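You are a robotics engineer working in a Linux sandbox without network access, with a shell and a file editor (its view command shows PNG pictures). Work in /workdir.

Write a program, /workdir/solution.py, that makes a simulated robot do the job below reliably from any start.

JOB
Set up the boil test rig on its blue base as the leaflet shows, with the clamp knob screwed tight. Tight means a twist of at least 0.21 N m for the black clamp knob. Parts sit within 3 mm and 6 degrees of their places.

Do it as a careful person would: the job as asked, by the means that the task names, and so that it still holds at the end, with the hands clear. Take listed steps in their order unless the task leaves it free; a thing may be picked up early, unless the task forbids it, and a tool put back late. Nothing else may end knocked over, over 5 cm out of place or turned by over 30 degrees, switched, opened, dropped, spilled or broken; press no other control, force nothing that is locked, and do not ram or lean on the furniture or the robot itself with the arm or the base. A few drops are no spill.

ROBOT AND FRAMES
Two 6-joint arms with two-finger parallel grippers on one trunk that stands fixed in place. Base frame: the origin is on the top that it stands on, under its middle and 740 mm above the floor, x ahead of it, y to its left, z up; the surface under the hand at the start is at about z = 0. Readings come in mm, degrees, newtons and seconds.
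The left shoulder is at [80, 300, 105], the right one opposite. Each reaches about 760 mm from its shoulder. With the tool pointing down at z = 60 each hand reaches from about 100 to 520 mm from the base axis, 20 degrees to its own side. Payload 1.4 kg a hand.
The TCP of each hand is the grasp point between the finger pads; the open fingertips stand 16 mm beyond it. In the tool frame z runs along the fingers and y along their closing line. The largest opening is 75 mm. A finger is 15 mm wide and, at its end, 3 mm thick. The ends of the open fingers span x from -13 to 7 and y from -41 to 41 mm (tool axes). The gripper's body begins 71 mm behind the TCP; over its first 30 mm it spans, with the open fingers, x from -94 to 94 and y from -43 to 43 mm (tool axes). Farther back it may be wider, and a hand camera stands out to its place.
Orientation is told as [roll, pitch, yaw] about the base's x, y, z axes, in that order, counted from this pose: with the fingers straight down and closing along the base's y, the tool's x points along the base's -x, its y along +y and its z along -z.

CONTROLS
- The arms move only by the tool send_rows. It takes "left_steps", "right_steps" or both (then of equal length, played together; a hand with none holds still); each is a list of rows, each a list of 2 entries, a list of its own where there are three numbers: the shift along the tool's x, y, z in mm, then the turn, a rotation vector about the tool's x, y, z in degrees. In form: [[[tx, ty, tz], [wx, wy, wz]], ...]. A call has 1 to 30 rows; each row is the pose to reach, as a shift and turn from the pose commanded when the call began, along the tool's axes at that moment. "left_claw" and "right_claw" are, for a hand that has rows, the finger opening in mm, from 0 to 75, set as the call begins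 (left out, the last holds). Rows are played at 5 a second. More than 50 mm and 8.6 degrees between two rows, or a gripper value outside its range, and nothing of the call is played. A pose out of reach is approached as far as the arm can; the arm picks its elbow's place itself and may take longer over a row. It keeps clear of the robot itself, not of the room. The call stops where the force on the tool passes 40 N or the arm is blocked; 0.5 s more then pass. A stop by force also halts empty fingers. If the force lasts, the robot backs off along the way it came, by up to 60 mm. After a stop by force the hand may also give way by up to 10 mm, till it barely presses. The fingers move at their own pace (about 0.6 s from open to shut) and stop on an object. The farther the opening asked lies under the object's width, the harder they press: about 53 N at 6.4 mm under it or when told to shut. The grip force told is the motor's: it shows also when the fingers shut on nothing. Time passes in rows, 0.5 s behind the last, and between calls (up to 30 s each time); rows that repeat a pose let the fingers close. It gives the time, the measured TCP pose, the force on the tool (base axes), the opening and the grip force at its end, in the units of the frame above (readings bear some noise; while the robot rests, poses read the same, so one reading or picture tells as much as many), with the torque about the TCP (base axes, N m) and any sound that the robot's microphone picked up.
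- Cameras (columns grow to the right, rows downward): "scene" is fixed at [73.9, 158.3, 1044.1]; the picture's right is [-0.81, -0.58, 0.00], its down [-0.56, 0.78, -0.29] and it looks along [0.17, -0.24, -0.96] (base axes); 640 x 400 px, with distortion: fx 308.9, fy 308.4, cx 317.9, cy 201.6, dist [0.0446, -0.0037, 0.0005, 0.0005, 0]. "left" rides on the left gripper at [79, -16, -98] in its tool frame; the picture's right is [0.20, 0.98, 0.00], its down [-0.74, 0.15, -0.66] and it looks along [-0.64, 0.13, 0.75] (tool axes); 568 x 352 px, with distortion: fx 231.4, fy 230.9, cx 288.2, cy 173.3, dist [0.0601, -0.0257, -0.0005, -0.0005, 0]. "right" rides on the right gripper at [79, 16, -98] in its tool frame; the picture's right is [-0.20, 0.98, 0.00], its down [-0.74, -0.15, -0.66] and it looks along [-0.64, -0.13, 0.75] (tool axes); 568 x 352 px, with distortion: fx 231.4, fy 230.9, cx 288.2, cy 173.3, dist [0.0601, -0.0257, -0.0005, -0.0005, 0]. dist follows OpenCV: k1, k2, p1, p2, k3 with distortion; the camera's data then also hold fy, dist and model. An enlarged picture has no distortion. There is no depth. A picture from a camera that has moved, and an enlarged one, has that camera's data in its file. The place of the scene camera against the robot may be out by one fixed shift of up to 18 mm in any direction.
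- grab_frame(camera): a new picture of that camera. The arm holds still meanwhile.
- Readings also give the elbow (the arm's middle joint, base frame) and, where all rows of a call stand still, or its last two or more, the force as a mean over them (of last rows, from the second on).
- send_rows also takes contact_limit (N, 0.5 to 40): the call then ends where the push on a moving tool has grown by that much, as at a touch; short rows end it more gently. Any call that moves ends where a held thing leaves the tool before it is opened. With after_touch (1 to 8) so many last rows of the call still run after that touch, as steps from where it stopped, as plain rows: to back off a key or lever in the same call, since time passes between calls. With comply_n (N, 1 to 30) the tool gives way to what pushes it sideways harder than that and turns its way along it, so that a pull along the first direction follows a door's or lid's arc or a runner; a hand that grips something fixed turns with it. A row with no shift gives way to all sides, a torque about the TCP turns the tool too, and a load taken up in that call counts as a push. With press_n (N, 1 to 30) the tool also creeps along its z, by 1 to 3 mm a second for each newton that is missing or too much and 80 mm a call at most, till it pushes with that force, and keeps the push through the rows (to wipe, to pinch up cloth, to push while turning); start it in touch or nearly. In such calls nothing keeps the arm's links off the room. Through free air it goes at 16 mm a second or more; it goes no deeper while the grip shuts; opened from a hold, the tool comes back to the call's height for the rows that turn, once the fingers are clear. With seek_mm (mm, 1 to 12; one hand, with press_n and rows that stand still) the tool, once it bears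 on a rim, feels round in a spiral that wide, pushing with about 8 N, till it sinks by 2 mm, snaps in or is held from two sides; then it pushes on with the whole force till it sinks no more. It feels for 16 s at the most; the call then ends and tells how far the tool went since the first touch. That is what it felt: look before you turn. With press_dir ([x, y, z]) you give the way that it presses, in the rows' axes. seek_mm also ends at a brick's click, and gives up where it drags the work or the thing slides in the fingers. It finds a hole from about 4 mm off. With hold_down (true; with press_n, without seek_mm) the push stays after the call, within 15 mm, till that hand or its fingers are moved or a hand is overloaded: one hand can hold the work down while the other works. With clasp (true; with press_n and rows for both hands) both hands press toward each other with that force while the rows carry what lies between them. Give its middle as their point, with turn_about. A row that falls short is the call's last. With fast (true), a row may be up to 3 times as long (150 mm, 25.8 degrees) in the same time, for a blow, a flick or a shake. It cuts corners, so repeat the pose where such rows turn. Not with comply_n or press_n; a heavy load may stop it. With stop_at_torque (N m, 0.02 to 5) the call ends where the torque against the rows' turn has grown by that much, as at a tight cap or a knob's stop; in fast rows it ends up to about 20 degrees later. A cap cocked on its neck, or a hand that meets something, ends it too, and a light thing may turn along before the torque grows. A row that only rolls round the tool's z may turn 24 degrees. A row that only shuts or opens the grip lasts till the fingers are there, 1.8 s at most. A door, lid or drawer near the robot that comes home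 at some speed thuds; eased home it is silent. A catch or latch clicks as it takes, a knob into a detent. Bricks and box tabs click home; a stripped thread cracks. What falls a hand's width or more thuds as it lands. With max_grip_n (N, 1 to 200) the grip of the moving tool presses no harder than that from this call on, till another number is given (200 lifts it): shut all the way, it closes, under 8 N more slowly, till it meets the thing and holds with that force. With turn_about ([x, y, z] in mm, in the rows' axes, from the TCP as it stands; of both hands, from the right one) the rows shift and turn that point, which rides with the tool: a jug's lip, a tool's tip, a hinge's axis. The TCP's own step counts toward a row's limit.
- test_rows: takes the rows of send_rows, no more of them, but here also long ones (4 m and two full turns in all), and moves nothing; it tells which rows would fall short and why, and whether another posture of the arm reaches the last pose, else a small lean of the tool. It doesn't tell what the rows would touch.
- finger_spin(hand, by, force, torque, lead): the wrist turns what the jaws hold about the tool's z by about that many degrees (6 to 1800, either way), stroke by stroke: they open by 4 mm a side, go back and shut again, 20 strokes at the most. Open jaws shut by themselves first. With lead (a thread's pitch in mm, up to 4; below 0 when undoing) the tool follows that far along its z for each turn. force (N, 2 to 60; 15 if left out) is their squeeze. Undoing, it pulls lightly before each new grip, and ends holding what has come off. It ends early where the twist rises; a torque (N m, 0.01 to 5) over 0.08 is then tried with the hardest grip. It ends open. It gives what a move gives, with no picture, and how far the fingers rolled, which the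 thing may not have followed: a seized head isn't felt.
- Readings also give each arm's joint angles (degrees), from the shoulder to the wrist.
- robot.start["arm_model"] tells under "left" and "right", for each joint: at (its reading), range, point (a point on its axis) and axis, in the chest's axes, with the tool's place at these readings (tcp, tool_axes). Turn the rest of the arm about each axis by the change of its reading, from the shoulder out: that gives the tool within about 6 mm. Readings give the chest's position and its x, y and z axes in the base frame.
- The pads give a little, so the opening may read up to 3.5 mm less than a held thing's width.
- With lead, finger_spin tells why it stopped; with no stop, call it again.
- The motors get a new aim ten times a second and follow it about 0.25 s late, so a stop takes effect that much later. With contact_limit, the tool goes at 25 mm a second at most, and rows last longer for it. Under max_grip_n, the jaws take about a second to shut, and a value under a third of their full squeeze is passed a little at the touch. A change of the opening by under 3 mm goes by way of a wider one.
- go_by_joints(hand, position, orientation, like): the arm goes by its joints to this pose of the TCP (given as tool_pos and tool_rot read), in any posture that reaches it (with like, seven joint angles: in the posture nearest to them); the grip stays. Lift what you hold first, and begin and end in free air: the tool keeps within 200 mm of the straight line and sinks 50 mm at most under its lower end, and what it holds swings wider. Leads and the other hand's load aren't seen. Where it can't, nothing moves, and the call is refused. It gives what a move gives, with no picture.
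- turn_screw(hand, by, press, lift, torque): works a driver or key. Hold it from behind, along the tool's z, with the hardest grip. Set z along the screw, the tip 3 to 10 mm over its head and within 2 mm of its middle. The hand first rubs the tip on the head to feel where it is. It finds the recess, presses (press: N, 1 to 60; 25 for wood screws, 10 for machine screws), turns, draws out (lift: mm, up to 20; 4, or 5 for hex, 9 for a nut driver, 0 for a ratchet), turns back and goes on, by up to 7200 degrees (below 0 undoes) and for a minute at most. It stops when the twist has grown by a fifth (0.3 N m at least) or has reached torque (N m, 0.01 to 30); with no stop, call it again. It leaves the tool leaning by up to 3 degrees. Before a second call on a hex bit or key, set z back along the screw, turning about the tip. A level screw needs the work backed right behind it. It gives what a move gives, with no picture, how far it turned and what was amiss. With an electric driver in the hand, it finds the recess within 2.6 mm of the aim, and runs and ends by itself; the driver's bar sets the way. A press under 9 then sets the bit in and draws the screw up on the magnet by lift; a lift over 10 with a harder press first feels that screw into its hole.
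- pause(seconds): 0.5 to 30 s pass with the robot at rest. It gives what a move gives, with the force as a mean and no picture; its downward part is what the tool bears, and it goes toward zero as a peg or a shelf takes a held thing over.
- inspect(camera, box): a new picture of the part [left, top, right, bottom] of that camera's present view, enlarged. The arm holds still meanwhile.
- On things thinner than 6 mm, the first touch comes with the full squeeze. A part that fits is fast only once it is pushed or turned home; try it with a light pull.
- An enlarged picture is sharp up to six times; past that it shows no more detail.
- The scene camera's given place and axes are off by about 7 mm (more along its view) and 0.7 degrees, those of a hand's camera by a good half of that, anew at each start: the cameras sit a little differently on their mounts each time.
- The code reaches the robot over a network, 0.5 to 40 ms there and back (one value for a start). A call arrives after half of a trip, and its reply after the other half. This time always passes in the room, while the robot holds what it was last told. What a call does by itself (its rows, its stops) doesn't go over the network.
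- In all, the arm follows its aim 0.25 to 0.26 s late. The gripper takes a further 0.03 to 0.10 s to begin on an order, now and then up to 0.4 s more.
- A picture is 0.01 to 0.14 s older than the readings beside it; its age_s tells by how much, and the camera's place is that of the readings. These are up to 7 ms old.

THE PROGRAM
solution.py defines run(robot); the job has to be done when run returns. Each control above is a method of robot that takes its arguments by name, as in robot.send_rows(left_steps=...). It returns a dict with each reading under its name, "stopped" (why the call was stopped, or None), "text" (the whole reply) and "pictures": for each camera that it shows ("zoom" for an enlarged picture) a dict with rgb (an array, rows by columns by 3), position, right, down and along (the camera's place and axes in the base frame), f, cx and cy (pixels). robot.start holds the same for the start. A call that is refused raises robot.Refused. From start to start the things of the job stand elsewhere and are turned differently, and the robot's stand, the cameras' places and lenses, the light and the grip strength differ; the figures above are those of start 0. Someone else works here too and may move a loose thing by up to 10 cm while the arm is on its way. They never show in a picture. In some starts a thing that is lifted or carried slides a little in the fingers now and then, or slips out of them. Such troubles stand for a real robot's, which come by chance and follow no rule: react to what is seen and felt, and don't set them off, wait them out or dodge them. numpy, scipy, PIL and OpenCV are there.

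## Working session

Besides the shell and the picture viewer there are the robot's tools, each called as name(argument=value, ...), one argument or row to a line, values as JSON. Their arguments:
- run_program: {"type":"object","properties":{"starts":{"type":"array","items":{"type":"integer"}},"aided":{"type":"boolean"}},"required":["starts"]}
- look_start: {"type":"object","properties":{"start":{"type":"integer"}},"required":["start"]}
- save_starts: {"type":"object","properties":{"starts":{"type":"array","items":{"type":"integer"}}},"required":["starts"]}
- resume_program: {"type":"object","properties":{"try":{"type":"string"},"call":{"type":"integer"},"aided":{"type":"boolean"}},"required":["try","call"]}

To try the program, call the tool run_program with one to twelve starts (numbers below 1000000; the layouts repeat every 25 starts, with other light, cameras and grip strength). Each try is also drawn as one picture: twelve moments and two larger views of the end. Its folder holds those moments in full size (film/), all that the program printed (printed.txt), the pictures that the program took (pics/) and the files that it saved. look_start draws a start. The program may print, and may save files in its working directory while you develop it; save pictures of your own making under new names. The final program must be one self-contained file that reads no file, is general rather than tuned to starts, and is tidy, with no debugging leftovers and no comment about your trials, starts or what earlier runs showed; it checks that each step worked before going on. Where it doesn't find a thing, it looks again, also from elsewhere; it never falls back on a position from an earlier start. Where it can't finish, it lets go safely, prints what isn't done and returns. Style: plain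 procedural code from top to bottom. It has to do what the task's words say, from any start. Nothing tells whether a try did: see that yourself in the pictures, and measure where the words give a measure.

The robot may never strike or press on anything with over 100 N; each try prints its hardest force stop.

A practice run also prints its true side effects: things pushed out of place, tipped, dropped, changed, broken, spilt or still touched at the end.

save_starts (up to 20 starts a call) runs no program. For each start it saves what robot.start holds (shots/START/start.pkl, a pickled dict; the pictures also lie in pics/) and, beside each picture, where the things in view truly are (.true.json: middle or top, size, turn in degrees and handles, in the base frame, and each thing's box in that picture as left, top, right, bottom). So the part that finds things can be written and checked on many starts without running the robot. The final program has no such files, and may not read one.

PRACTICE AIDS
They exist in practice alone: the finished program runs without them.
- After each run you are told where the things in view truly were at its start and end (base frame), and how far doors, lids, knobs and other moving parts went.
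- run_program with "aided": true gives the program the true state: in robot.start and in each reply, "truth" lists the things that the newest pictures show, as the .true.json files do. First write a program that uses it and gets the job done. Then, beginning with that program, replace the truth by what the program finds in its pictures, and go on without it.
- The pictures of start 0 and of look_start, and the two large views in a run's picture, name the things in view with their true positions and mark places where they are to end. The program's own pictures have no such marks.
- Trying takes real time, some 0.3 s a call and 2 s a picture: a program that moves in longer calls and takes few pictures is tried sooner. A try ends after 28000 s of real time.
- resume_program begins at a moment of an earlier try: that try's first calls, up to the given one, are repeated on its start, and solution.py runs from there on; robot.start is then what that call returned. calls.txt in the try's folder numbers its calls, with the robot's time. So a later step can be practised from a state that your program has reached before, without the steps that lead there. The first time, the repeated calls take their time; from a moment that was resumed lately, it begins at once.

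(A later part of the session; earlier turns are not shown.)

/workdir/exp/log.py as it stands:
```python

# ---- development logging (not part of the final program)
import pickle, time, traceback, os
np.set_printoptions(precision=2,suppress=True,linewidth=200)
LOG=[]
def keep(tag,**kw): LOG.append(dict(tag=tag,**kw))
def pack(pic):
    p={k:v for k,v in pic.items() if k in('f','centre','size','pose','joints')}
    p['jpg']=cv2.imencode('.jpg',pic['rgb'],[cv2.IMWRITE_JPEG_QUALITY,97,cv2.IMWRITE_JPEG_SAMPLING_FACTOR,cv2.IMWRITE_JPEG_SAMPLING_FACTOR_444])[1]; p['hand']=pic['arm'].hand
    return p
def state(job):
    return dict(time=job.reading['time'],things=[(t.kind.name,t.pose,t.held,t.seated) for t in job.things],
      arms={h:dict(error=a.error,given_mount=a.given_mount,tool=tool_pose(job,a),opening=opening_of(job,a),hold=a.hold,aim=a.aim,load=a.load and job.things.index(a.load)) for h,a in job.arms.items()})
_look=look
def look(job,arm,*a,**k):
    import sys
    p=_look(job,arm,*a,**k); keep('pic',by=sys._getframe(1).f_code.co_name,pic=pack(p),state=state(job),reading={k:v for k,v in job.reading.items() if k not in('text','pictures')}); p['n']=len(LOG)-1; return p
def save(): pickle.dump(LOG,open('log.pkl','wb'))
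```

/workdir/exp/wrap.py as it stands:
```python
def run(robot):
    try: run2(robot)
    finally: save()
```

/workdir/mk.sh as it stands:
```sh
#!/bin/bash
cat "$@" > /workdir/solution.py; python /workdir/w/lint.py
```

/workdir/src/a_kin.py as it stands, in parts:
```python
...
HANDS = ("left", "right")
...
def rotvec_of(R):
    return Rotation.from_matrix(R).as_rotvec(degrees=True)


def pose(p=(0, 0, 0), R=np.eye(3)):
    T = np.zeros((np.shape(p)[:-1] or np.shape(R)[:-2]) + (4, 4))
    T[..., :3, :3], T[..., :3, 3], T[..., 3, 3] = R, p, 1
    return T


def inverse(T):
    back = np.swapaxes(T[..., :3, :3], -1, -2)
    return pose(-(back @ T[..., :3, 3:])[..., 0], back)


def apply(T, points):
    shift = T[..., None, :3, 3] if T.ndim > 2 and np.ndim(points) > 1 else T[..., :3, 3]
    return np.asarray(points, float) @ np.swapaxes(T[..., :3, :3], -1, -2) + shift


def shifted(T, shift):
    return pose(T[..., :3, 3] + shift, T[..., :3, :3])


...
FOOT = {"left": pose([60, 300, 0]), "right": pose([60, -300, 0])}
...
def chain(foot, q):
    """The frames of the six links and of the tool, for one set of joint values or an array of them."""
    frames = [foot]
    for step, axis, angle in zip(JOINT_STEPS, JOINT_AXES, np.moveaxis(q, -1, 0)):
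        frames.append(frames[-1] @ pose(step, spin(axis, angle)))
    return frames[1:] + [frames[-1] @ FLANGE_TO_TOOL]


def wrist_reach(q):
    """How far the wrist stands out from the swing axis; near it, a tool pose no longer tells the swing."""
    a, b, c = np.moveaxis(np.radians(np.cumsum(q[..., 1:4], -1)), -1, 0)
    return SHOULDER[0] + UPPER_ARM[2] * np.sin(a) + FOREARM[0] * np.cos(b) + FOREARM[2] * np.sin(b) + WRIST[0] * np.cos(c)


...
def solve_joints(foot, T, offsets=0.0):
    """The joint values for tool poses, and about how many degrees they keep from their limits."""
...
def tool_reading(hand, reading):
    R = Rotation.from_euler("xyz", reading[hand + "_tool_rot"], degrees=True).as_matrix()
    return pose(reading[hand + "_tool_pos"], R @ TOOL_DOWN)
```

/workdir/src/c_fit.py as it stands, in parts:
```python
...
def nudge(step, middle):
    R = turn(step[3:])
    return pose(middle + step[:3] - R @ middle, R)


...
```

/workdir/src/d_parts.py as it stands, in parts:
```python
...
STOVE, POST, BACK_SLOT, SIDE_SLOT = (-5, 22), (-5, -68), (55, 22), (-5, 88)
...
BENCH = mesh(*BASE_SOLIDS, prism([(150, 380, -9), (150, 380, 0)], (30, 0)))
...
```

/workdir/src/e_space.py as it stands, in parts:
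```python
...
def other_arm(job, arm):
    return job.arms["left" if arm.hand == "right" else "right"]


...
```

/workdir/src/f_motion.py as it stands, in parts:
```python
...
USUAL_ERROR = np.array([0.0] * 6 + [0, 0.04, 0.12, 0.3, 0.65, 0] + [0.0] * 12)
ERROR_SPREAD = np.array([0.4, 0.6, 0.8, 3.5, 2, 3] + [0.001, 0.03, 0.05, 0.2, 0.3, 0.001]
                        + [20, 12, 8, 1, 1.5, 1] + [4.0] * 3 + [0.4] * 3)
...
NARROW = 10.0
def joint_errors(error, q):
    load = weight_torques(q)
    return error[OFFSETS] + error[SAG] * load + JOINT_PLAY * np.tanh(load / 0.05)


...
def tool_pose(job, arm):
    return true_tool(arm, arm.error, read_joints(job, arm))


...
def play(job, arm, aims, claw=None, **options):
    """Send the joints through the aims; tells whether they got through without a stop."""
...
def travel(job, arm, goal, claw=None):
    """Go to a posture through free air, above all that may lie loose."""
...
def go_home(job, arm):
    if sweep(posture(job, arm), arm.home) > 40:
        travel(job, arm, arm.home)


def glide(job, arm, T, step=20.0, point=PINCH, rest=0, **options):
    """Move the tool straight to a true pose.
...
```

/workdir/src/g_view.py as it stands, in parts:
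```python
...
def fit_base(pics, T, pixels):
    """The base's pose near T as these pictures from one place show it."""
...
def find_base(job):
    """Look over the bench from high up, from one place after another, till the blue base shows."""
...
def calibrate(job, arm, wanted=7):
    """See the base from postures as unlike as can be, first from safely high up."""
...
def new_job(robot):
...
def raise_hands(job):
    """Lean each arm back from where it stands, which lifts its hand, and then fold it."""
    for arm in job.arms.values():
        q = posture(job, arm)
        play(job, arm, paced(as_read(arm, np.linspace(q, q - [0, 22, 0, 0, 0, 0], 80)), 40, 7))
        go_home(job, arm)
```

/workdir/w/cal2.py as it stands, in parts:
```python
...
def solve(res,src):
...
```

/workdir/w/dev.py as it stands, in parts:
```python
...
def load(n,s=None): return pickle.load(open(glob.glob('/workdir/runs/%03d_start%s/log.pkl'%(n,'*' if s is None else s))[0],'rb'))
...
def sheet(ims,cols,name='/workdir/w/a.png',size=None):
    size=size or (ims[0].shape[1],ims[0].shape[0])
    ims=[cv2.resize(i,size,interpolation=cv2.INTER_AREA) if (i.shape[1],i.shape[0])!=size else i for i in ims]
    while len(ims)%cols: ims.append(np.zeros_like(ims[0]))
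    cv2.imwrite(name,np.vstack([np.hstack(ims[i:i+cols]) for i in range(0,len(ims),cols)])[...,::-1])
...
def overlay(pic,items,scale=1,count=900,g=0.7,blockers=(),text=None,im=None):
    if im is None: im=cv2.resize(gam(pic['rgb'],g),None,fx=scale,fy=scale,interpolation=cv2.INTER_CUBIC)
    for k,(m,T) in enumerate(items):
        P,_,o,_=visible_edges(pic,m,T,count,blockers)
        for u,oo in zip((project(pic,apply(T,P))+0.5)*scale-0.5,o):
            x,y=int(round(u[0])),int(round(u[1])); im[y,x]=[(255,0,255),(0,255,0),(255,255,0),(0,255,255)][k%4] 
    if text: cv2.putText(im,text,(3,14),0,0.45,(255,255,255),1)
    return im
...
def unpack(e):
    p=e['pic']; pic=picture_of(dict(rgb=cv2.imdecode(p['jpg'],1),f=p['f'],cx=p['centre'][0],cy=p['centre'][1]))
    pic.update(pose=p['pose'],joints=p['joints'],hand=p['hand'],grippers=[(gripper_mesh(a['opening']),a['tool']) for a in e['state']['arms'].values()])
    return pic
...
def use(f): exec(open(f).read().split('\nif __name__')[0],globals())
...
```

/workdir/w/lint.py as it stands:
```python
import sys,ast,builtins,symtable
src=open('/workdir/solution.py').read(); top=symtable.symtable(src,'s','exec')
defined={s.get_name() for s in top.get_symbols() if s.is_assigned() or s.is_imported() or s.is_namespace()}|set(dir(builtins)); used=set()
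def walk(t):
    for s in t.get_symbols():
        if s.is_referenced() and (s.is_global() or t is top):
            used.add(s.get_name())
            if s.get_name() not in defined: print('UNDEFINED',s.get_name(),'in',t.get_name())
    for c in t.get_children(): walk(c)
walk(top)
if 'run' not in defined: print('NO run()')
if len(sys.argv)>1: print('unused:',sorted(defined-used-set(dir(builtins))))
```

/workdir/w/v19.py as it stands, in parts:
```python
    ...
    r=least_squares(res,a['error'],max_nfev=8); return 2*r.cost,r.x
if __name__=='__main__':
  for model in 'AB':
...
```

```bash
cd /workdir/w && cat > v20.py <<'EOF'
exec(open('dev.py').read())
from scipy.optimize import least_squares
D=[]
for s,y in ((0,-120),(14,-120),(16,-20)):
    L=load(19,s); cal=[e for e in L if e['tag']=='cal'][0]; B=pose((314,y,9))
    for h in HANDS:
        q,seen,w=[np.array(c) for c in zip(*cal['s'][h])]
        R=[]
        for qq in q:
            e=[e for e in L if e['tag']=='pic' and e['pic']['hand']==h and np.allclose(e['pic']['joints'],qq)][0]; R.append(e['reading'])
        D.append((s,h,cal['state']['arms'][h],(q,seen,w),B,R))
pickle.dump(D,open('cal19.pkl','wb'))
for s,h,a,(q,seen,w),B,R in D[1:3]:
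    x=a['error']; print(s,h,x)
    M=a['given_mount']@nudge(x[18:24],np.zeros(3))
    T=B@inverse(seen)@inverse(M); Tr=chain(FOOT[h],q)[-1]; Tt=np.array([tool_reading(h,r) for r in R])
    qt=solve_joints(FOOT[h],T)[0]
    for i in np.argsort(q[:,0]): print(q[i].round().astype(int),'dp',(T[i,:3,3]-Tr[i,:3,3]).round(1),'dq',(qt[i]-q[i]).round(1),'rd',(Tt[i,:3,3]-Tr[i,:3,3]).round(1),rotvec_of(Tt[i,:3,:3]@Tr[i,:3,:3].T).round(1))
EOF
OMP_NUM_THREADS=1 python v20.py
```

```text
0 right [ -0.05  -0.31  -0.51  -6.72  -1.79   4.4   -0.     0.07   0.08   0.29   0.42  -0.   -27.04  -7.29   1.87  -0.54  -0.89  -0.29   1.37  -0.85   3.12  -0.54   0.     0.08]
[-69  -4  41  83 -60  67] dp [-25.5 -18.6   1.2] dq [ -9.6   2.8  -0.9   5.8   2.2 -13.3] rd [ 0.3  0.  -0. ] [-0.   0.   0.1]
[-42 -33  39  63 -60  68] dp [-19.9 -12.4  16.5] dq [-10.2  -0.8  -2.1  11.2  -5.3 -13.8] rd [-0.1  0.2 -0.2] [-0.1 -0.  -0. ]
[-38 -35   1  80 -52  82] dp [-24.3  -4.9  24.7] dq [-18.2   1.   -6.7  15.4 -13.4 -17.9] rd [ 0.2 -0.1  0. ] [ 0. -0. -0.]
[ -24   -4   -4   72  -24 -109] dp [-15.2 -12.   20.9] dq [-4.5 -5.9  3.6 -3.7 -3.4  0.8] rd [-0.3  0.1  0. ] [-0.   0.  -0.1]
[-24  -3   7  67 -46  76] dp [-14.3 -11.6  17.9] dq [-4.1 -5.1  2.7 -1.4 -2.8 -0.8] rd [ 0.  -0.2  0.3] [-0. -0.  0.]
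[ -8 -17  12  52 -51  73] dp [-18.7  -6.8  21.7] dq [-2.9 -5.5  1.6 -1.  -2.8  1.3] rd [ 0.1 -0.1  0.1] [-0.  -0.1 -0. ]
[  4  -8  17  55 -12 -76] dp [-10.   -0.1  17.7] dq [-0.6 -7.5  4.8 -4.6 -1.1  3.8] rd [-0.1 -0.  -0. ] [0. 0. 0.]
[ 23 -32  -6  81  26 -82] dp [-24.4   5.1  18.5] dq [10.1 -3.6 -2.5  1.8  6.5 11.5] rd [-0.2 -0.2  0.1] [0. 0. 0.]
[ 30 -17 -16  80 -28  58] dp [-20.1   7.8  24.6] dq [ 5.5 -5.   1.3 -5.   3.5  8.2] rd [-0.2  0.1  0.6] [ 0.   0.  -0.1]
[  35  -44   43   48   -4 -110] dp [-19.    5.1  21.7] dq [ 6.7 -7.1  1.1 -1.3  3.9  8.6] rd [-0.   0.3  0.4] [ 0.  -0.1  0. ]
[ 37 -18 -18  72   9 103] dp [-22.2   7.6  32.2] dq [ 7.1 -3.  -1.  -1.6  5.   8.1] rd [-0.2  0.1  0. ] [-0.  0. -0.]
[ 40 -35   5  68   3  80] dp [-22.8   9.3  30.4] dq [11.8 -3.5 -1.2 -1.3  8.8 10.8] rd [ 0.2  0.1 -0. ] [-0.  0.  0.]
[ 45 -29  30  58  -9  13] dp [-17.3  17.1  15.3] dq [ 7.3 -5.5  1.8 -3.7  4.1 10.4] rd [ 0.2 -0.1 -0.2] [-0. -0. -0.]
[ 49 -25   3  87 -13  14] dp [-21.   21.1  15. ] dq [10.5 -4.1  1.  -5.7  4.7 13.8] rd [0.  0.1 0. ] [0.  0.  0.1]
[ 61 -26  13  81   1  15] dp [-35.2  27.4  12.1] dq [13.7 -2.5  0.1 -3.7  4.4 15.3] rd [-0.1 -0.   0. ] [-0.1 -0.   0. ]
[ 62 -46  25  79  14  20] dp [-18.4  17.5  15.9] dq [20.2 -1.1 -1.9  2.4 13.  24.3] rd [ 0.  -0.1 -0.3] [0. 0. 0.]
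[  62    2  -25   84   37 -106] dp [-29.   12.1  10.1] dq [ 6.7 -1.7  0.5 -0.8  2.9 11.1] rd [-0.  -0.1  0.3] [ 0. -0. -0.]
[ 63 -46  45  64  53 -21] dp [-25.6  13.7   5.9] dq [16.   2.8 -3.9 15.5  6.2 30. ] rd [-0.1  0.4 -0.1] [-0.   0.   0.1]
[ 68  -1  22  82  46 -93] dp [-27.5   9.6  -3.7] dq [ 6.5 -0.7  0.8  0.4 -2.1 14.5] rd [0.1 0.5 0.1] [ 0.  -0.   0.1]
[71  1  7 55 47 91] dp [-26.1  21.1  14.4] dq [ 5.5 -0.5 -1.   1.2  1.7 11.4] rd [-0.1 -0.1  0.1] [-0. -0.  0.]
[ 72 -30  16  83   8  25] dp [-31.   26.   10.9] dq [13.1 -0.8 -0.9 -2.6  4.8 17.1] rd [ 0.   0.2 -0.1] [ 0. -0. -0.]
[ 95 -43  50  66  64 -88] dp [-33.4  14.2  13.5] dq [15.3 10.1 -6.3 18.4  2.9 29. ] rd [ 0.  -0.3 -0.1] [ 0.  -0.1  0. ]
14 left [ 0.12 -0.41  0.09  7.08  1.59 -0.21 -0.    0.06  0.18  0.4   0.81 -0.   33.    1.21 -3.32  0.13  0.09  0.76  0.23 -0.1   6.82  0.11  0.09  0.05]
[-103  -18    1   72  -18   -5] dp [ 35.2  32.3 -23.8] dq [ 9.9 -2.   4.1  4.8  6.   7.7] rd [-0.  -0.1  0.1] [ 0.  0. -0.]
[-101  -25   40    8  -53  103] dp [ 34.6   6.5 -32. ] dq [ 8.8 -1.1  3.8  2.   8.4  5.6] rd [ 0.1  0.1 -0.1] [ 0.  -0.  -0.1]
[-99  23 -18  44 -56 103] dp [ 38.   11.9 -30.9] dq [ 5.1 -2.   6.9 -1.1  3.7  6.2] rd [ 0.1 -0.1 -0.2] [ 0.1 -0.   0. ]
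[ -86  -17   26   14  -36 -103] dp [ 32.7  14.4 -45.1] dq [7.8 0.7 2.5 3.9 7.4 3.7] rd [ 0.3  0.  -0.4] [0.1 0.  0.1]
[ -70  -16   11   27  -19 -101] dp [ 28.7  13.4 -44.2] dq [7.6 2.2 0.9 5.1 7.6 2.8] rd [-0.2 -0.   0.5] [-0.  -0.1 -0.1]
[-58 -30  13  68   1 -24] dp [ 12.7  25.3 -22.8] dq [10.3  2.9  0.8  5.2  6.5  7.3] rd [ 0.  -0.2  0. ] [-0. -0.  0.]
[-54  18 -33  48  20 -92] dp [ 24.6  16.3 -36. ] dq [ 4.3  5.2 -5.   9.6  3.4  2.2] rd [-0.3 -0.1  0.1] [ 0.  -0.1 -0. ]
[-47  -4  17  22  30 -57] dp [ 19.2  17.5 -28.7] dq [ 4.7  5.7 -4.1  9.4  3.8  2.8] rd [ 0.3  0.2 -0.3] [0.1 0.1 0.1]
[-44 -38  19  54  25 -43] dp [ 15.3  15.8 -25.4] dq [ 9.6  4.5 -0.   6.8  7.5  5.8] rd [-0.1 -0.1 -0. ] [ 0.  0. -0.]
[-40  -9  23  21  45 -34] dp [ 17.8  14.8 -23.4] dq [ 4.4  6.3 -4.5  9.9  3.5  3.5] rd [-0.1 -0.2 -0. ] [-0.  -0.1 -0. ]
[-34  -9  18  17  39 -87] dp [ 22.1   8.5 -30.4] dq [ 3.6  6.3 -4.   8.1  3.3  1.9] rd [-0.2 -0.1  0.5] [-0.1 -0.  -0. ]
[-32   2  -7  44  44 -68] dp [ 19.   10.2 -23.2] dq [ 3.1  6.5 -5.6  9.8  2.   2. ] rd [-0.  -0.2  0.2] [ 0. -0. -0.]
[-30 -62  61   6  50 -72] dp [ 26.9   6.  -27.4] dq [8.6 8.7 0.6 1.  8.8 1.6] rd [ 0.1 -0.1  0. ] [-0.  -0.1 -0. ]
[-28 -43  38  31  65 -18] dp [ 20.2   8.  -18.7] dq [ 6.1  7.6 -1.9  9.2  5.2  6.5] rd [ 0.2 -0.1 -0.1] [ 0.  0. -0.]
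[-26 -68  69   0  40 108] dp [ 31.8   5.1 -42. ] dq [ 8.6 10.7  1.2 -2.7  8.6  0.2] rd [-0.  -0.3 -0.2] [ 0.   0.1 -0. ]
[-22 -44  39  69  38 -48] dp [  9.3   9.  -12.2] dq [ 6.4  7.7 -0.5  5.1  2.9  6.2] rd [-0.1 -0.1  0.2] [-0. -0. -0.]
[-22 -31  12  44  17  70] dp [ 12.8   4.5 -36.5] dq [ 3.4  5.3 -0.7  4.4  3.7  1.6] rd [-0.1  0.2  0.2] [ 0.1 -0.  -0. ]
[-20  -5 -34  70  23  92] dp [ 14.1   7.  -34.2] dq [ 2.9  5.6 -3.7  7.2  2.3  1.2] rd [ 0.2 -0.1  0.4] [-0. -0. -0.]
[-19 -15  32   3  63 -83] dp [ 25.1   4.2 -21.6] dq [ 2.4  7.3 -4.5  8.   2.4  2.1] rd [-0.   0.1  0.4] [ 0. -0. -0.]
[-13 -39  49  -3  66 -84] dp [ 29.6   3.5 -22. ] dq [ 2.8  8.6 -2.2  4.1  2.7  1.4] rd [ 0.4  0.  -0.1] [-0.  0.  0.]
[  19  -30   16   43   64 -105] dp [ 24.5  -4.2 -19.6] dq [-3.5  4.   1.  -1.1 -2.8 -5.1] rd [-0.2  0.1  0.2] [ 0.  -0.  -0.1]
[ 26 -54  34  35  71 107] dp [ 20.7   5.  -24.1] dq [-2.4  2.8  3.8 -5.5 -2.2 -6.3] rd [-0.  -0.2 -0.1] [0.1 0.  0. ]
```

```bash
cd /workdir/w && cat > v21.py <<'EOF'
exec(open('dev.py').read())
from scipy.optimize import least_squares
D=pickle.load(open('cal19.pkl','rb'))
def jac(q):
    T=chain(np.eye(4),q)[-1]; J=[]
    for k in range(6):
        T2=chain(np.eye(4),q+0.001*np.eye(6)[k])[-1]
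        J.append(np.hstack([T2[:,:3,3]-T[:,:3,3],rotvec_of(T2[:,:3,:3]@np.swapaxes(T[:,:3,:3],1,2))])/0.001)
    return np.stack(J,-1)
def tool(h,x,q,model):
    S=nudge(x[12:18],np.zeros(3))
    if model=='A': return chain(FOOT[h]@S,q+joint_errors(x,q))[-1]
    if model=='B':
        qe=solve_joints(np.eye(4),S@chain(np.eye(4),q)[-1])[0]; return chain(FOOT[h],qe+joint_errors(x,qe))[-1]
    if model=='L':
        qe=q+np.linalg.solve(jac(q),np.r_[x[12:15],0,0,0]*np.ones((len(q),6))[...,None][...,0][...,None][...,0][...,None][...,0].reshape(len(q),6)[...,None][...,0].reshape(len(q),6,1)[...,0].reshape(len(q),6)[:,:,None][:,:,0][:,:,None].transpose(0,2,1)).transpose(0,2,1)[:,0] if 0 else q+(np.linalg.inv(jac(q))@x[12:18])
        return chain(FOOT[h],qe+joint_errors(x,qe))[-1]
def fit(d,model,spread=ERROR_SPREAD,usual=USUAL_ERROR,tool=tool):
    s,h,a,(q,seen,w),B,R=d; m=BENCH['middle']
    def offs(x):
        off=inverse(tool(h,x,q,model)@a['given_mount']@nudge(x[18:24],np.zeros(3))@seen)@B
        return np.hstack([apply(off,m)-m,rotvec_of(off[:,:3,:3])])
    def res(x): return np.r_[(w@offs(x)[...,None]).ravel(),(x-usual)/spread]
    r=least_squares(res,np.r_[a['error'],np.zeros(len(usual)-24)],max_nfev=15,loss='soft_l1',f_scale=2.5); return (res(r.x)**2).sum(),r.x,offs(r.x),(res(r.x)[:6*len(q)].reshape(-1,6)**2).sum(1)
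if __name__=='__main__':
  for model in 'ABL':
    print(model)
    for d in D:
        c,x,o,e=fit(d,model); print(d[0],d[1],round(c),x[[0,1,2,3,4,5,12,13,14,15,16,17]].round(1),e.round().astype(int))
EOF
OMP_NUM_THREADS=1 python v21.py
```

```text
A
0 left 212 [-0.   0.1 -1.   0.7 -1.3  1.7  2.3 -3.2 -1.5  0.  -0.7 -0.2] [ 3 12 15  4  6  2  6 26  6  7  2  5  6  5  9  8 23 15 30  6  4  6]
0 right 9372 [ -0.1  -0.1  -0.3  -7.   -1.8   4.3 -32.   -6.9   5.5  -0.5  -1.1  -0.5] [  94   47   79   18   23   93   96   40  106 4436   63   45   47 1762 1165   16   13 1102   48   20    8   30]
14 left 1108 [ 0.2 -0.3  0.2  7.1  1.7 -0.1 29.5 -1.1 -3.4 -0.   0.1  1.2] [ 12   8  46  28  21 103 317 107 103  14  11  16   7  27  53  42  15  12  58   7  22  64]
14 right 247 [-0.  -0.1  0.1 -0.5 -0.8  2.9 -1.3 -3.3 -1.2 -0.1 -1.  -0.3] [14  9  6  7  9 18 35  3  8 10 12 18 22  6  7  6  6  6  6  6  5  5]
16 left 267 [-0.   0.1  0.2  3.7  0.9  0.5 17.1  3.5 -1.1 -0.1 -0.7 -0.2] [10  8  6  3 25  7  3  8 37 17  3  5 20 32 20  7  4  3 19  5  7  6]
16 right 503 [ 0.   0.4  0.5  4.8  0.5 -1.9 25.8  1.6 -2.7 -0.1 -1.6  0.1] [  5   7   9   4  21  20   6   5   3  22  78   7  19   8   8  13   2  11   4   7 223  10]
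B
0 left 210 [-0.   0.  -1.   0.7 -1.3  1.6  2.3 -3.3 -1.6  0.  -0.7 -0.2] [ 3 12 14  4  7  2  6 26  7  8  2  5  6  5  7 10 22 17 28  7  4  5]
0 right 12227 [ -0.   -0.6   0.1  -6.8  -1.5   4.3 -20.3  -3.8  -0.2  -0.5  -1.1  -0.2] [  73   10   49  114   96  294   71    9   25 5240   18   20   95 2503 1282   11   84 1576  356  130   23   18]
14 left 1390 [ 0.1  0.  -0.   7.5  1.  -0.5 36.7 -0.2 -5.6 -0.1 -1.   0.7] [ 10  14  44  15   5 127 759 127   9   7   7  13   8  11  49  33  23  30   5  24  11  45]
14 right 248 [-0.  -0.1  0.3 -0.6 -0.8  2.9 -1.2 -3.3 -0.8 -0.1 -0.9 -0.3] [17  7  5  7  7 18 34  4  7  8 11 22 22  7  7  7  6  6  6  6  6  5]
16 left 214 [-0.   0.1  0.3  3.7  0.7  0.5 18.1  4.1 -0.6 -0.  -0.9 -0.3] [ 9  5  1  1 13  5  3  2 25 11  5  6 26 14 29  4  4  3 18  3  5 10]
16 right 794 [ 0.   0.3  1.   4.4  0.7 -1.9 27.6  2.2 -1.2  0.1 -2.   0.1] [  9   4   9   8   7  14   3   8   5  33 135  20  13   4  13   7  13   6   4   9 448  10]
L
0 left 241 [-0.1 -0.  -0.8  0.7 -1.2  1.5 -1.  -4.1  0.2  0.1 -0.8 -0.1] [ 3  9 10  2  5  2 11 31 12  9  9  5  5  7  9 25 20 14 31  9  4  6]
0 right 6794 [ -0.9   0.1  -0.6  -6.5  -1.9   4.  -30.3  -1.5   4.8  -0.3  -1.1   0.1] [  30   26   27   58   31   17    5   19   71 2613   23    3   11 2561 1027   20   26   94   20   26   20   41]
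14 left 877 [ 0.9 -0.1  0.   7.8  1.4 -0.5 32.4 -2.8 -3.7  0.2 -0.8  0.2] [  7   2  20  19   7  34 454 177   9   8   9   3   4  14  11  18  13   6  12  24   4   6]
14 right 298 [-0.6 -0.1  0.5 -0.3 -1.   3.  -6.  -2.6  1.  -0.2 -0.8  0.3] [39 11  9  8  7 17 35  4  6 14  9 18 20  7  7  7  7  6  6  6  6  6]
16 left 256 [-0.2  0.2  0.   4.   0.9  0.3 14.7  3.5 -0.3  0.2 -0.8 -0.1] [ 6  4  5  2 33 13  2  3 37  5 12  7  9 19 24  6  5  5 16  9  9  7]
16 right 467 [ 0.   0.3  0.4  5.3  0.3 -1.9 19.5  4.3 -0.9 -0.4 -1.4 -0.1] [23  9 11 20 26 13  6  3  6  4 63 21 43 16 20 13 54 27 13 11 13 37]
```

```bash
cd /workdir/w && cat > v22.py <<'EOF'
exec(open('dev.py').read()); use('v21.py')
for k in (1,2,5):
    d=D[k]; s,h,a,(q,seen,w),B,R=d
    c,x,o,e=fit(d,'A'); print(s,h,x.round(1))
    M=a['given_mount']@nudge(x[18:24],np.zeros(3))
    T=B@inverse(seen)@inverse(M); Tm=tool(h,x,q,'A')
    for i in np.argsort(wrist_reach(q)): print(i,q[i].round().astype(int),int(wrist_reach(q[i])),int(e[i]),'dp',(T[i,:3,3]-Tm[i,:3,3]).round(1),'dr',rotvec_of(T[i,:3,:3]@Tm[i,:3,:3].T).round(1),'tcp',T[i,:3,3].round().astype(int))
EOF
OMP_NUM_THREADS=1 python v22.py
```

```text
0 right [ -0.1  -0.1  -0.3  -7.   -1.8   4.3  -0.    0.1   0.1   0.4   0.4   0.  -32.   -6.9   5.5  -0.5  -1.1  -0.5   0.1  -3.6   6.6  -0.6   0.1   0.2]
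13 [ 62 -46  25  79  14  20] 76 1761 dp [ 8.7 -4.7  0.7] dr [ 0.7  0.1 -3.1] tcp [ 122 -181  229]
17 [-38 -35   1  80 -52  82] 86 1101 dp [3.9 3.  0.7] dr [-0.9 -1.3 -1.3] tcp [ 232 -262  430]
8 [ 23 -32  -6  81  26 -82] 89 105 dp [-1.1  0.7 -3.1] dr [0.7 0.1 0.2] tcp [ 241 -326  402]
18 [ 63 -46  45  64  53 -21] 107 47 dp [0.1 0.2 0.4] dr [-0.2 -0.8  0. ] tcp [ 207 -252  197]
11 [ 40 -35   5  68   3  80] 110 44 dp [ 1.7 -2.   1.5] dr [0.5 0.7 0.1] tcp [ 196 -115  373]
9 [ 95 -43  50  66  64 -88] 111 4436 dp [-0.1  7.9 10.6] dr [-5.6 -3.6  4.8] tcp [ 181 -155  238]
7 [  35  -44   43   48   -4 -110] 130 39 dp [ 1.3 -2.8 -2.1] dr [0.7 0.1 0.3] tcp [ 264 -174  213]
2 [ 72 -30  16  83   8  25] 136 79 dp [0.2 0.2 2.3] dr [ 0.1  0.9 -0.5] tcp [  82 -123  228]
10 [ 49 -25   3  87 -13  14] 141 63 dp [1.2 0.3 2.7] dr [ 0.6  0.7 -0.1] tcp [ 113 -118  283]
6 [-42 -33  39  63 -60  68] 153 95 dp [1.8 1.1 0. ] dr [-0.  -0.4 -0.4] tcp [ 263 -295  256]
14 [ 61 -26  13  81   1  15] 156 1164 dp [-9.4  3.4  2.5] dr [0.3 1.  1.8] tcp [ 104 -110  236]
1 [ 37 -18 -18  72   9 103] 160 47 dp [ 2.5 -1.7  1.5] dr [ 0.3  0.8 -0. ] tcp [ 269 -100  445]
15 [ 30 -17 -16  80 -28  58] 167 16 dp [ 1.8 -2.5  2.7] dr [0.2 0.2 0.1] tcp [191 -81 402]
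21 [ 45 -29  30  58  -9  13] 175 30 dp [ 1.5 -0.8  0.8] dr [ 0.   0.3 -0.4] tcp [ 172 -102  185]
5 [-69  -4  41  83 -60  67] 196 92 dp [ 0.1  2.6 -1.2] dr [ 0.1 -0.5  0.6] tcp [ 241 -412  173]
0 [ -8 -17  12  52 -51  73] 233 94 dp [ 3.5 -2.9 -0.2] dr [-0.2  0.1 -0. ] tcp [ 331 -193  345]
19 [ 68  -1  22  82  46 -93] 249 19 dp [-0.4  2.1  0.8] dr [-0.  -0.1  0. ] tcp [ 257 -131  186]
3 [  62    2  -25   84   37 -106] 266 18 dp [-2.1 -1.1 -0.7] dr [ 0.  -0.   0.2] tcp [299 -59 382]
20 [  4  -8  17  55 -12 -76] 268 7 dp [-0.7  1.2  0.4] dr [-0.2 -0.3  0.1] tcp [ 382 -286  184]
4 [ -24   -4   -4   72  -24 -109] 270 22 dp [-2.2  1.7 -0.3] dr [-0.3 -0.2 -0.2] tcp [ 378 -433  272]
16 [-24  -3   7  67 -46  76] 279 13 dp [1.5 0.1 0.9] dr [-0.2 -0.1  0.3] tcp [ 376 -296  280]
12 [71  1  7 55 47 91] 309 46 dp [-1.2  1.5  3.1] dr [-0.4  0.5  0. ] tcp [238  47 215]
14 left [ 0.2 -0.3  0.2  7.1  1.7 -0.1 -0.   0.1  0.2  0.3  1.  -0.  29.5 -1.1 -3.4 -0.   0.1  1.2  0.1 -0.3  6.7  0.1  0.1  0.1]
6 [ 26 -54  34  35  71 107] 88 317 dp [-2.8  7.   4.6] dr [-0.1 -1.2  0.3] tcp [307 254 344]
5 [-26 -68  69   0  40 108] 95 103 dp [ 2.7  4.1 -0.6] dr [-0.5  0.9  0.4] tcp [284 129 229]
2 [-30 -62  61   6  50 -72] 105 45 dp [2.  2.  0.9] dr [-0.5  0.9  0. ] tcp [164  82 238]
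4 [-22 -44  39  69  38 -48] 109 21 dp [ 2.1  1.3 -1.4] dr [-0.2  0.2 -0.1] tcp [146 142 186]
21 [-44 -38  19  54  25 -43] 131 64 dp [0.2 1.  1.3] dr [-0.7  0.3  0.3] tcp [168  89 274]
20 [-28 -43  38  31  65 -18] 143 22 dp [1.5 0.4 1. ] dr [-0.3  0.3  0.2] tcp [163  87 268]
11 [-58 -30  13  68   1 -24] 151 15 dp [-0.5  0.7 -0.4] dr [-0.4  0.1  0.1] tcp [175 123 230]
7 [-22 -31  12  44  17  70] 166 106 dp [-0.6 -3.8  2. ] dr [ 0.  -0.2 -0.6] tcp [361 182 307]
14 [  19  -30   16   43   64 -105] 174 52 dp [ 0.3 -5.4 -0.2] dr [ 0.5 -0.  -0.2] tcp [338 206 391]
15 [-13 -39  49  -3  66 -84] 179 41 dp [ 3.2 -0.3 -0. ] dr [0.2 0.3 0.1] tcp [251  92 286]
8 [-103  -18    1   72  -18   -5] 198 102 dp [-1.4  2.9 -2.5] dr [ 0.3 -0.  -0.1] tcp [ 85  73 246]
19 [-20  -5 -34  70  23  92] 211 7 dp [-1.1 -1.7  1.5] dr [ 0.4 -0.1  0. ] tcp [402 161 409]
17 [-101  -25   40    8  -53  103] 227 11 dp [-1.5  0.4 -0.6] dr [ 0.2 -0.1  0.1] tcp [194  -9 258]
1 [ -70  -16   11   27  -19 -101] 251 8 dp [-0.4  1.  -0.4] dr [-0.2  0.2 -0.1] tcp [243 -71 317]
16 [ -86  -17   26   14  -36 -103] 262 15 dp [-0.2  1.3 -1.8] dr [ 0.  -0.2  0.1] tcp [180 -94 253]
3 [-19 -15  32   3  63 -83] 274 28 dp [ 0.3 -3.   0.6] dr [ 0.3 -0.3 -0.2] tcp [319  45 283]
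9 [-40  -9  23  21  45 -34] 291 14 dp [-0.  -1.2  1.3] dr [ 0.2 -0.1 -0.2] tcp [260 -16 213]
13 [-34  -9  18  17  39 -87] 297 26 dp [-0.6 -2.9  0.4] dr [ 0.1 -0.1 -0.1] tcp [323 -24 273]
12 [-47  -4  17  22  30 -57] 314 7 dp [-0.2 -1.   1.1] dr [ 0.3  0.2 -0. ] tcp [272 -55 209]
0 [-32   2  -7  44  44 -68] 324 12 dp [-1.3 -2.3  0.5] dr [ 0.5 -0.2  0.2] tcp [330 -15 311]
10 [-54  18 -33  48  20 -92] 386 10 dp [-2.6  0.3 -0.6] dr [ 0.1 -0.4  0.1] tcp [ 304 -150  324]
18 [-99  23 -18  44 -56 103] 419 57 dp [-2.6  1.  -0.7] dr [-0.2 -1.  -0.2] tcp [ 187 -172  267]
16 right [ 0.   0.4  0.5  4.8  0.5 -1.9  0.   0.   0.1  0.4  0.9 -0.  25.8  1.6 -2.7 -0.1 -1.6  0.1 -2.9 -1.7 -1.3 -0.1  0.3  0.3]
10 [-30 -46  22  57 -59 105] 88 77 dp [-3.   1.9  2. ] dr [-0.3 -1.  -0.1] tcp [ 270 -221  374]
4 [ 63 -43  17  55  36 -79] 97 21 dp [-0.1  1.1 -1.3] dr [0.  0.3 0. ] tcp [ 277 -195  348]
20 [-36 -62  67  21 -71 106] 101 222 dp [-3.3  2.4  4.4] dr [ 0.3 -1.  -0.2] tcp [ 272 -226  233]
9 [ 16 -59  56  22 -22 104] 104 22 dp [-1.2  1.3  0.1] dr [-0.2  0.2  0.1] tcp [ 274 -135  232]
18 [  53  -32   -4   64   17 -101] 106 4 dp [ 0.3 -0.8 -1.6] dr [0.2 0.1 0. ] tcp [ 285 -164  401]
21 [  8 -44  52  67 -63  98] 107 9 dp [ 1.1 -0.2 -1. ] dr [0.1 0.2 0.1] tcp [ 167 -117  203]
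19 [  26  -42   28   48  -26 -103] 127 6 dp [-0.   0.1  1.5] dr [-0.2 -0.2  0.2] tcp [ 299 -155  267]
14 [ 49 -30  10  69 -25  13] 146 7 dp [ 0.4 -0.2  2.1] dr [ 0.   0.2 -0.2] tcp [ 148 -104  260]
15 [ 74 -46  52  14  44 -85] 149 12 dp [-0.2 -1.7 -0.7] dr [ 0.4  0.2 -0.1] tcp [ 282 -122  242]
17 [  82  -31   10   50   42 -102] 153 11 dp [-0.8 -0.3 -0.9] dr [0.1 0.1 0.1] tcp [249 -81 386]
16 [ 93 -28  42  51  50 -93] 178 1 dp [-0.2 -0.3  0.7] dr [-0. -0. -0.] tcp [224 -90 195]
2 [ 68 -22  -2  50   6  88] 188 9 dp [0.5 0.3 1.7] dr [-0.1  0.3 -0.2] tcp [175  20 364]
8 [ 16 -20   3  52 -32  99] 205 3 dp [-0.5  1.  -0.2] dr [-0.1 -0.1  0.1] tcp [329 -97 355]
1 [ 31 -14 -11  66   6 -97] 208 7 dp [ 1.1 -1.  -0.9] dr [ 0.1  0.  -0.1] tcp [ 386 -185  351]
7 [ 30  -9 -25  68 -12 102] 208 5 dp [ 0.3  0.1 -0.7] dr [-0.1  0.  -0. ] tcp [325 -65 408]
5 [ 54 -16   4  70 -34  17] 216 19 dp [ 0.6 -0.5  3.3] dr [0.  0.2 0.2] tcp [136 -52 259]
3 [106 -12  -1  75  62 -73] 222 3 dp [ 0.5 -0.1  0.4] dr [-0. -0. -0.] tcp [175 -35 362]
11 [-36  -5  33  60 -60 101] 246 7 dp [-0.1  1.3  0.1] dr [-0.   0.1  0.1] tcp [ 374 -304  181]
13 [ 31  -4  -5  73   9 -37] 268 7 dp [ 0.1 -0.2 -0. ] dr [-0.1 -0.1 -0.1] tcp [ 354 -197  232]
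12 [-23  -5  27  30 -70  97] 292 19 dp [-0.1 -1.6  0. ] dr [-0.  -0.2 -0.3] tcp [ 421 -257  254]
0 [-13  -3   1  53 -64  84] 296 5 dp [-0.2 -0.1 -1.1] dr [ 0.  -0.1  0.2] tcp [ 416 -204  338]
6 [ 14  17  -8  66 -54  47] 369 6 dp [-0.8  0.5  0.2] dr [-0.  -0.1  0.3] tcp [374 -64 221]
```

```bash
cd /workdir/w && cat > v23.py <<'EOF'
exec(open('dev.py').read()); use('v21.py')
d=D[1]; s,h,a,(q,seen,w),B,R=d
L=load(19,0); ims=[]
for i in (9,13,14,17):
    e=[e for e in L if e['tag']=='pic' and e['pic']['hand']==h and np.allclose(e['pic']['joints'],q[i])][0]
    ims.append(overlay(unpack(e),[(BENCH,seen[i])],text=str(i)))
sheet(ims,2)
for i,r in enumerate(R): print(i,r['time'],q[i].round(),r['right_wrist_force'],r['right_torque'],r['right_elbow'])
EOF
OMP_NUM_THREADS=1 python v23.py
```

```text
0 119.3 [ -8. -17.  12.  52. -51.  73.] [-0.5, 0.2, -1.0] [-0.08, 0.01, -0.01] [6.5, -289.9, 357.7]
1 122.3 [ 37. -18. -18.  72.   9. 103.] [-0.1, -1.1, -1.9] [0.03, -0.07, 0.0] [11.0, -337.2, 357.3]
2 127.2 [ 72. -30.  16.  83.   8.  25.] [-1.1, 1.0, 1.2] [0.05, -0.04, -0.02] [26.8, -407.7, 333.0]
3 132.2 [  62.    2.  -25.   84.   37. -106.] [0.1, -2.0, -2.9] [0.04, 0.02, -0.01] [72.3, -278.1, 366.6]
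4 136.1 [ -24.   -4.   -4.   72.  -24. -109.] [2.1, 0.0, 1.6] [0.01, 0.05, -0.02] [62.2, -301.1, 370.6]
5 145.0 [-69.  -4.  41.  83. -60.  67.] [0.7, 0.5, 0.5] [-0.02, 0.0, 0.03] [59.5, -302.4, 370.1]
6 148.2 [-42. -33.  39.  63. -60.  68.] [0.0, 0.6, -0.5] [-0.02, 0.03, 0.0] [-34.6, -217.3, 328.7]
7 157.2 [  35.  -44.   43.   48.   -4. -110.] [-0.5, 0.3, 0.0] [-0.02, 0.06, 0.02] [-73.3, -393.6, 295.4]
8 160.4 [ 23. -32.  -6.  81.  26. -82.] [-0.2, 0.2, -0.8] [0.03, -0.04, 0.03] [-49.3, -347.0, 329.4]
9 164.3 [ 95. -43.  50.  66.  64. -88.] [0.9, 0.6, 0.5] [-0.03, 0.04, 0.01] [73.8, -460.5, 297.5]
10 170.1 [ 49. -25.   3.  87. -13.  14.] [-0.2, 0.2, -2.1] [0.0, -0.06, -0.02] [-0.2, -372.3, 345.8]
11 174.0 [ 40. -35.   5.  68.   3.  80.] [0.4, 0.2, 2.3] [-0.03, 0.04, 0.04] [-40.2, -379.7, 320.2]
12 176.8 [71.  1.  7. 55. 47. 91.] [-0.5, -1.4, -0.8] [-0.07, -0.02, 0.03] [66.3, -278.5, 368.6]
13 180.2 [ 62. -46.  25.  79.  14.  20.] [0.2, 1.4, 0.9] [0.05, -0.04, 0.02] [-18.5, -451.1, 289.1]
14 182.5 [ 61. -26.  13.  81.   1.  15.] [-0.6, 0.0, -1.1] [-0.04, 0.05, 0.01] [15.8, -384.2, 340.8]
15 185.9 [ 30. -17. -16.  80. -28.  58.] [-1.1, 0.6, -1.7] [-0.05, 0.02, 0.02] [9.5, -327.4, 357.1]
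16 189.4 [-24.  -3.   7.  67. -46.  76.] [-0.3, 0.5, 0.3] [-0.02, 0.0, -0.02] [68.0, -301.8, 370.1]
17 198.2 [-38. -35.   1.  80. -52.  82.] [1.6, 0.3, -2.0] [-0.07, -0.1, 0.03] [-45.8, -217.8, 319.8]
18 219.8 [ 63. -46.  45.  64.  53. -21.] [0.4, 0.5, 0.1] [0.09, 0.04, 0.03] [-14.0, -454.4, 288.6]
19 224.5 [ 68.  -1.  22.  82.  46. -93.] [-0.1, -0.7, -0.5] [0.03, -0.02, 0.0] [66.1, -287.6, 370.2]
20 229.2 [  4.  -8.  17.  55. -12. -76.] [-0.3, 0.6, 0.6] [-0.03, 0.04, -0.01] [43.0, -301.9, 364.7]
21 245.3 [ 45. -29.  30.  58.  -9.  13.] [-0.7, -0.6, -0.7] [-0.02, 0.03, 0.03] [-16.8, -376.5, 338.1]
```

View /workdir/w/a.png

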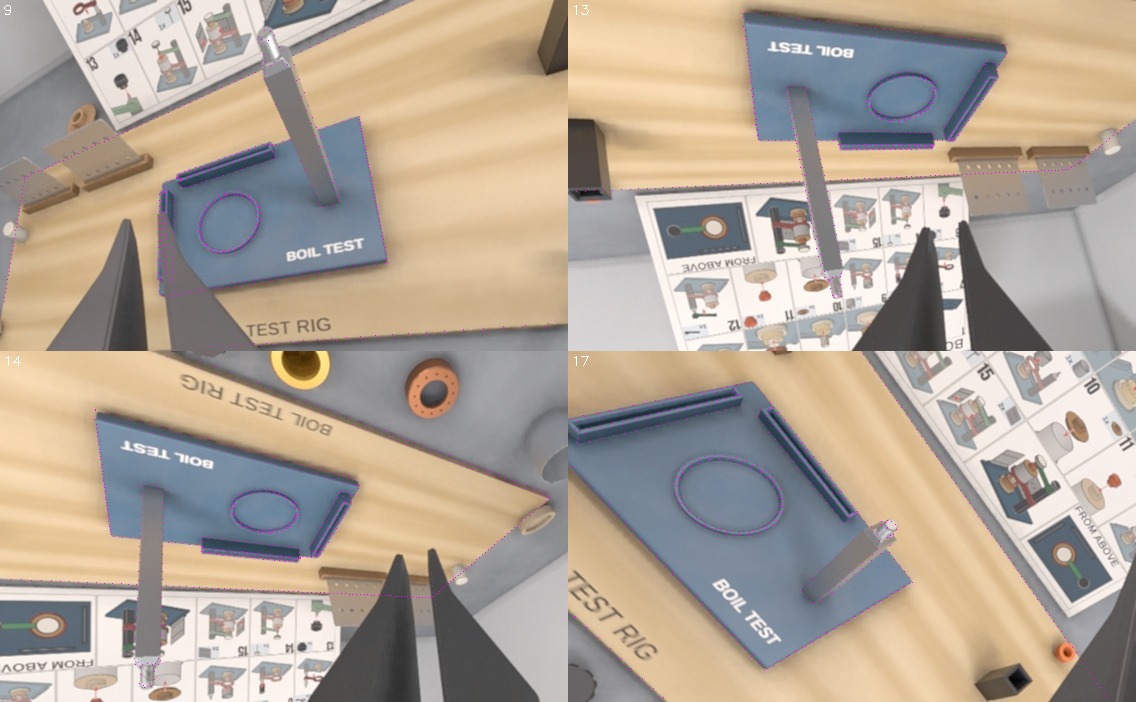

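```bash
cd /workdir && cat > exp/e11.py <<'EOF'
def run2(robot):
    job=new_job(robot); raise_hands(job)
    arm=find_base(job)
    for a in (arm,other_arm(job,arm)): calibrate(job,a,6)
    keep('cal',s={h:a.sightings for h,a in job.arms.items()},state=state(job))
    arm=max(job.arms.values(),key=lambda a:abs(a.error[3])); go_home(job,other_arm(job,arm))
    if arm.hand=='right': Q=[(71,1,7,55,47,91),(62,-46,25,79,14,20),(61,-26,13,81,1,15),(23,-32,-6,81,26,-82),(95,-43,50,66,64,-88),(14,17,-8,66,-54,47)]
    else: Q=[(-26,-68,69,0,40,108),(26,-54,34,35,71,107),(-22,-31,12,44,17,70),(-103,-18,1,72,-18,-5),(-54,18,-33,48,20,-92)]
    points = apply(job.base.pose, [(x, y, 5) for x in (-75, 75) for y in (-108, 108)] + [(*POST, 100), (*POST, 180)])
    def shot(i,tag):
        pics=[look(job, arm, points.mean(0) + 1.3 * (points - points.mean(0))), look(job, arm)]
        fit = fit_base(pics, job.base.pose, pics[0]["f"] * 0.08)
        keep('s',i=i,what=tag,hand=arm.hand,q=pics[0]['joints'],seen=inverse(pics[0]['pose'])@fit.pose,share=fit.share,told=fit.told,time=job.reading['time'])
    for i,q in enumerate(Q):
        q=np.array(q,float)
        try: travel(job,arm,q+joint_errors(arm.error,q),NARROW)
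        except Trouble as e: print(e); continue
        shot(i,'arrive')
        for t in (0.5,2,6):
            job.reading=robot.pause(seconds=t); shot(i,'pause')
        play(job,arm,np.array([arm.aim]*3)); shot(i,'still')
        for k in range(2):
            T=tool_pose(job,arm); glide(job,arm,shifted(T,(0,0,6 if k==0 else -6))); shot(i,'move')
EOF
./mk.sh src/[a-h]_*.py exp/log.py exp/wrap.py exp/e11.py
```

```text
(no output)
```

run_program(
  starts=[0,14],
)

```text
start 0: the program ran to its end; ended at 180 s after 173 calls; force stops 0; side effects: none; picture: runs/020_start0/film.png
truly, at the start (base frame, mm): round heat tile middle [233.0, 276.0, 13.0], turned 110.0 degrees; brass test burner middle [154.0, -109.0, 11.0], turned 177.0 degrees; white wick roll middle [381.0, 236.0, 24.0], turned -36.0 degrees; copper simmer ring middle [138.0, 1.0, 6.0], turned 149.0 degrees; black spacer middle [381.0, -347.0, 39.0], turned 89.0 degrees; black spacer middle [117.0, -229.0, 30.0], turned -166.0 degrees; red pot ring middle [349.0, -508.0, 18.0], turned 90.0 degrees; small test pot middle [121.0, 159.0, 25.0], turned -56.0 degrees; cork lid middle [558.0, 143.0, 9.0], turned -17.0 degrees; orange probe bung middle [473.0, -375.0, 18.0], turned 22.0 degrees; green probe arm middle [81.0, -434.0, 10.0], turned 146.0 degrees; dial thermometer middle [187.0, -318.0, 30.0], turned 59.0 degrees; draft screen middle [425.0, 55.0, 54.0], turned -90.0 degrees; draft screen middle [425.0, 180.0, 54.0], turned -90.0 degrees; black clamp knob middle [162.0, -167.0, 11.0], turned -24.0 degrees; blue rig base middle [314.0, -120.0, 102.0], turned -90.0 degrees
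truly, at the end (base frame, mm): round heat tile middle [233.0, 276.0, 13.0], turned 110.0 degrees; brass test burner middle [154.0, -109.0, 11.0], turned 177.0 degrees; white wick roll middle [381.0, 236.0, 24.0], turned -36.0 degrees; copper simmer ring middle [138.0, 1.0, 6.0], turned 149.0 degrees; black spacer middle [381.0, -347.0, 39.0], turned 89.0 degrees; black spacer middle [117.0, -229.0, 30.0], turned -166.0 degrees; small test pot middle [121.0, 159.0, 25.0], turned -56.0 degrees; cork lid middle [558.0, 143.0, 9.0], turned -17.0 degrees; green probe arm middle [81.0, -434.0, 10.0], turned 146.0 degrees; dial thermometer middle [187.0, -318.0, 30.0], turned 59.0 degrees; draft screen middle [425.0, 55.0, 54.0], turned -90.0 degrees; draft screen middle [425.0, 180.0, 54.0], turned -90.0 degrees; black clamp knob middle [162.0, -167.0, 11.0], turned -24.0 degrees; blue rig base middle [314.0, -120.0, 102.0], turned -90.0 degrees; boil test rig board middle [344.0, -120.0, 25.0], turned -90.0 degrees; boil test rig leaflet middle [609.0, -138.0, 133.0], turned -89.0 degrees

start 14: the program ran to its end; ended at 158 s after 151 calls; force stops 0; side effects: none; picture: runs/020_start14/film.png
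truly, at the start (base frame, mm): round heat tile middle [304.0, 227.0, 16.0], turned -55.0 degrees; brass test burner middle [500.0, 158.0, 18.0], turned 84.0 degrees; white wick roll middle [392.0, 222.0, 24.0], turned 40.0 degrees; copper simmer ring middle [203.0, -58.0, 15.0], turned 39.0 degrees; black spacer middle [133.0, -287.0, 12.0], turned -99.0 degrees; black spacer middle [101.0, -125.0, 30.0], turned -76.0 degrees; red pot ring middle [378.0, -338.0, 19.0], turned -15.0 degrees; small test pot middle [398.0, 286.0, 30.0], turned 97.0 degrees; cork lid middle [377.0, 109.0, 18.0], turned 92.0 degrees; orange probe bung middle [122.0, -459.0, 9.0], turned 144.0 degrees; green probe arm middle [435.0, -191.0, 19.0], turned 74.0 degrees; dial thermometer middle [202.0, -531.0, 21.0], turned 103.0 degrees; draft screen middle [425.0, 55.0, 54.0], turned -90.0 degrees; draft screen middle [425.0, 180.0, 54.0], turned -90.0 degrees; black clamp knob middle [357.0, -487.0, 20.0], turned -71.0 degrees; blue rig base middle [314.0, -120.0, 102.0], turned -90.0 degrees
truly, at the end (base frame, mm): round heat tile middle [304.0, 227.0, 16.0], turned -55.0 degrees; brass test burner middle [500.0, 158.0, 18.0], turned 84.0 degrees; white wick roll middle [392.0, 222.0, 24.0], turned 40.0 degrees; copper simmer ring middle [203.0, -58.0, 15.0], turned 39.0 degrees; black spacer middle [133.0, -287.0, 12.0], turned -99.0 degrees; black spacer middle [101.0, -125.0, 30.0], turned -76.0 degrees; red pot ring middle [378.0, -338.0, 19.0], turned -15.0 degrees; small test pot middle [398.0, 286.0, 30.0], turned 97.0 degrees; cork lid middle [377.0, 109.0, 18.0], turned 92.0 degrees; green probe arm middle [435.0, -191.0, 19.0], turned 74.0 degrees; dial thermometer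 middle [202.0, -531.0, 21.0], turned 103.0 degrees; draft screen middle [425.0, 55.0, 54.0], turned -90.0 degrees; draft screen middle [425.0, 180.0, 54.0], turned -90.0 degrees; black clamp knob middle [357.0, -487.0, 20.0], turned -71.0 degrees; blue rig base middle [314.0, -120.0, 102.0], turned -90.0 degrees; boil test rig board middle [344.0, -120.0, 25.0], turned -90.0 degrees
```

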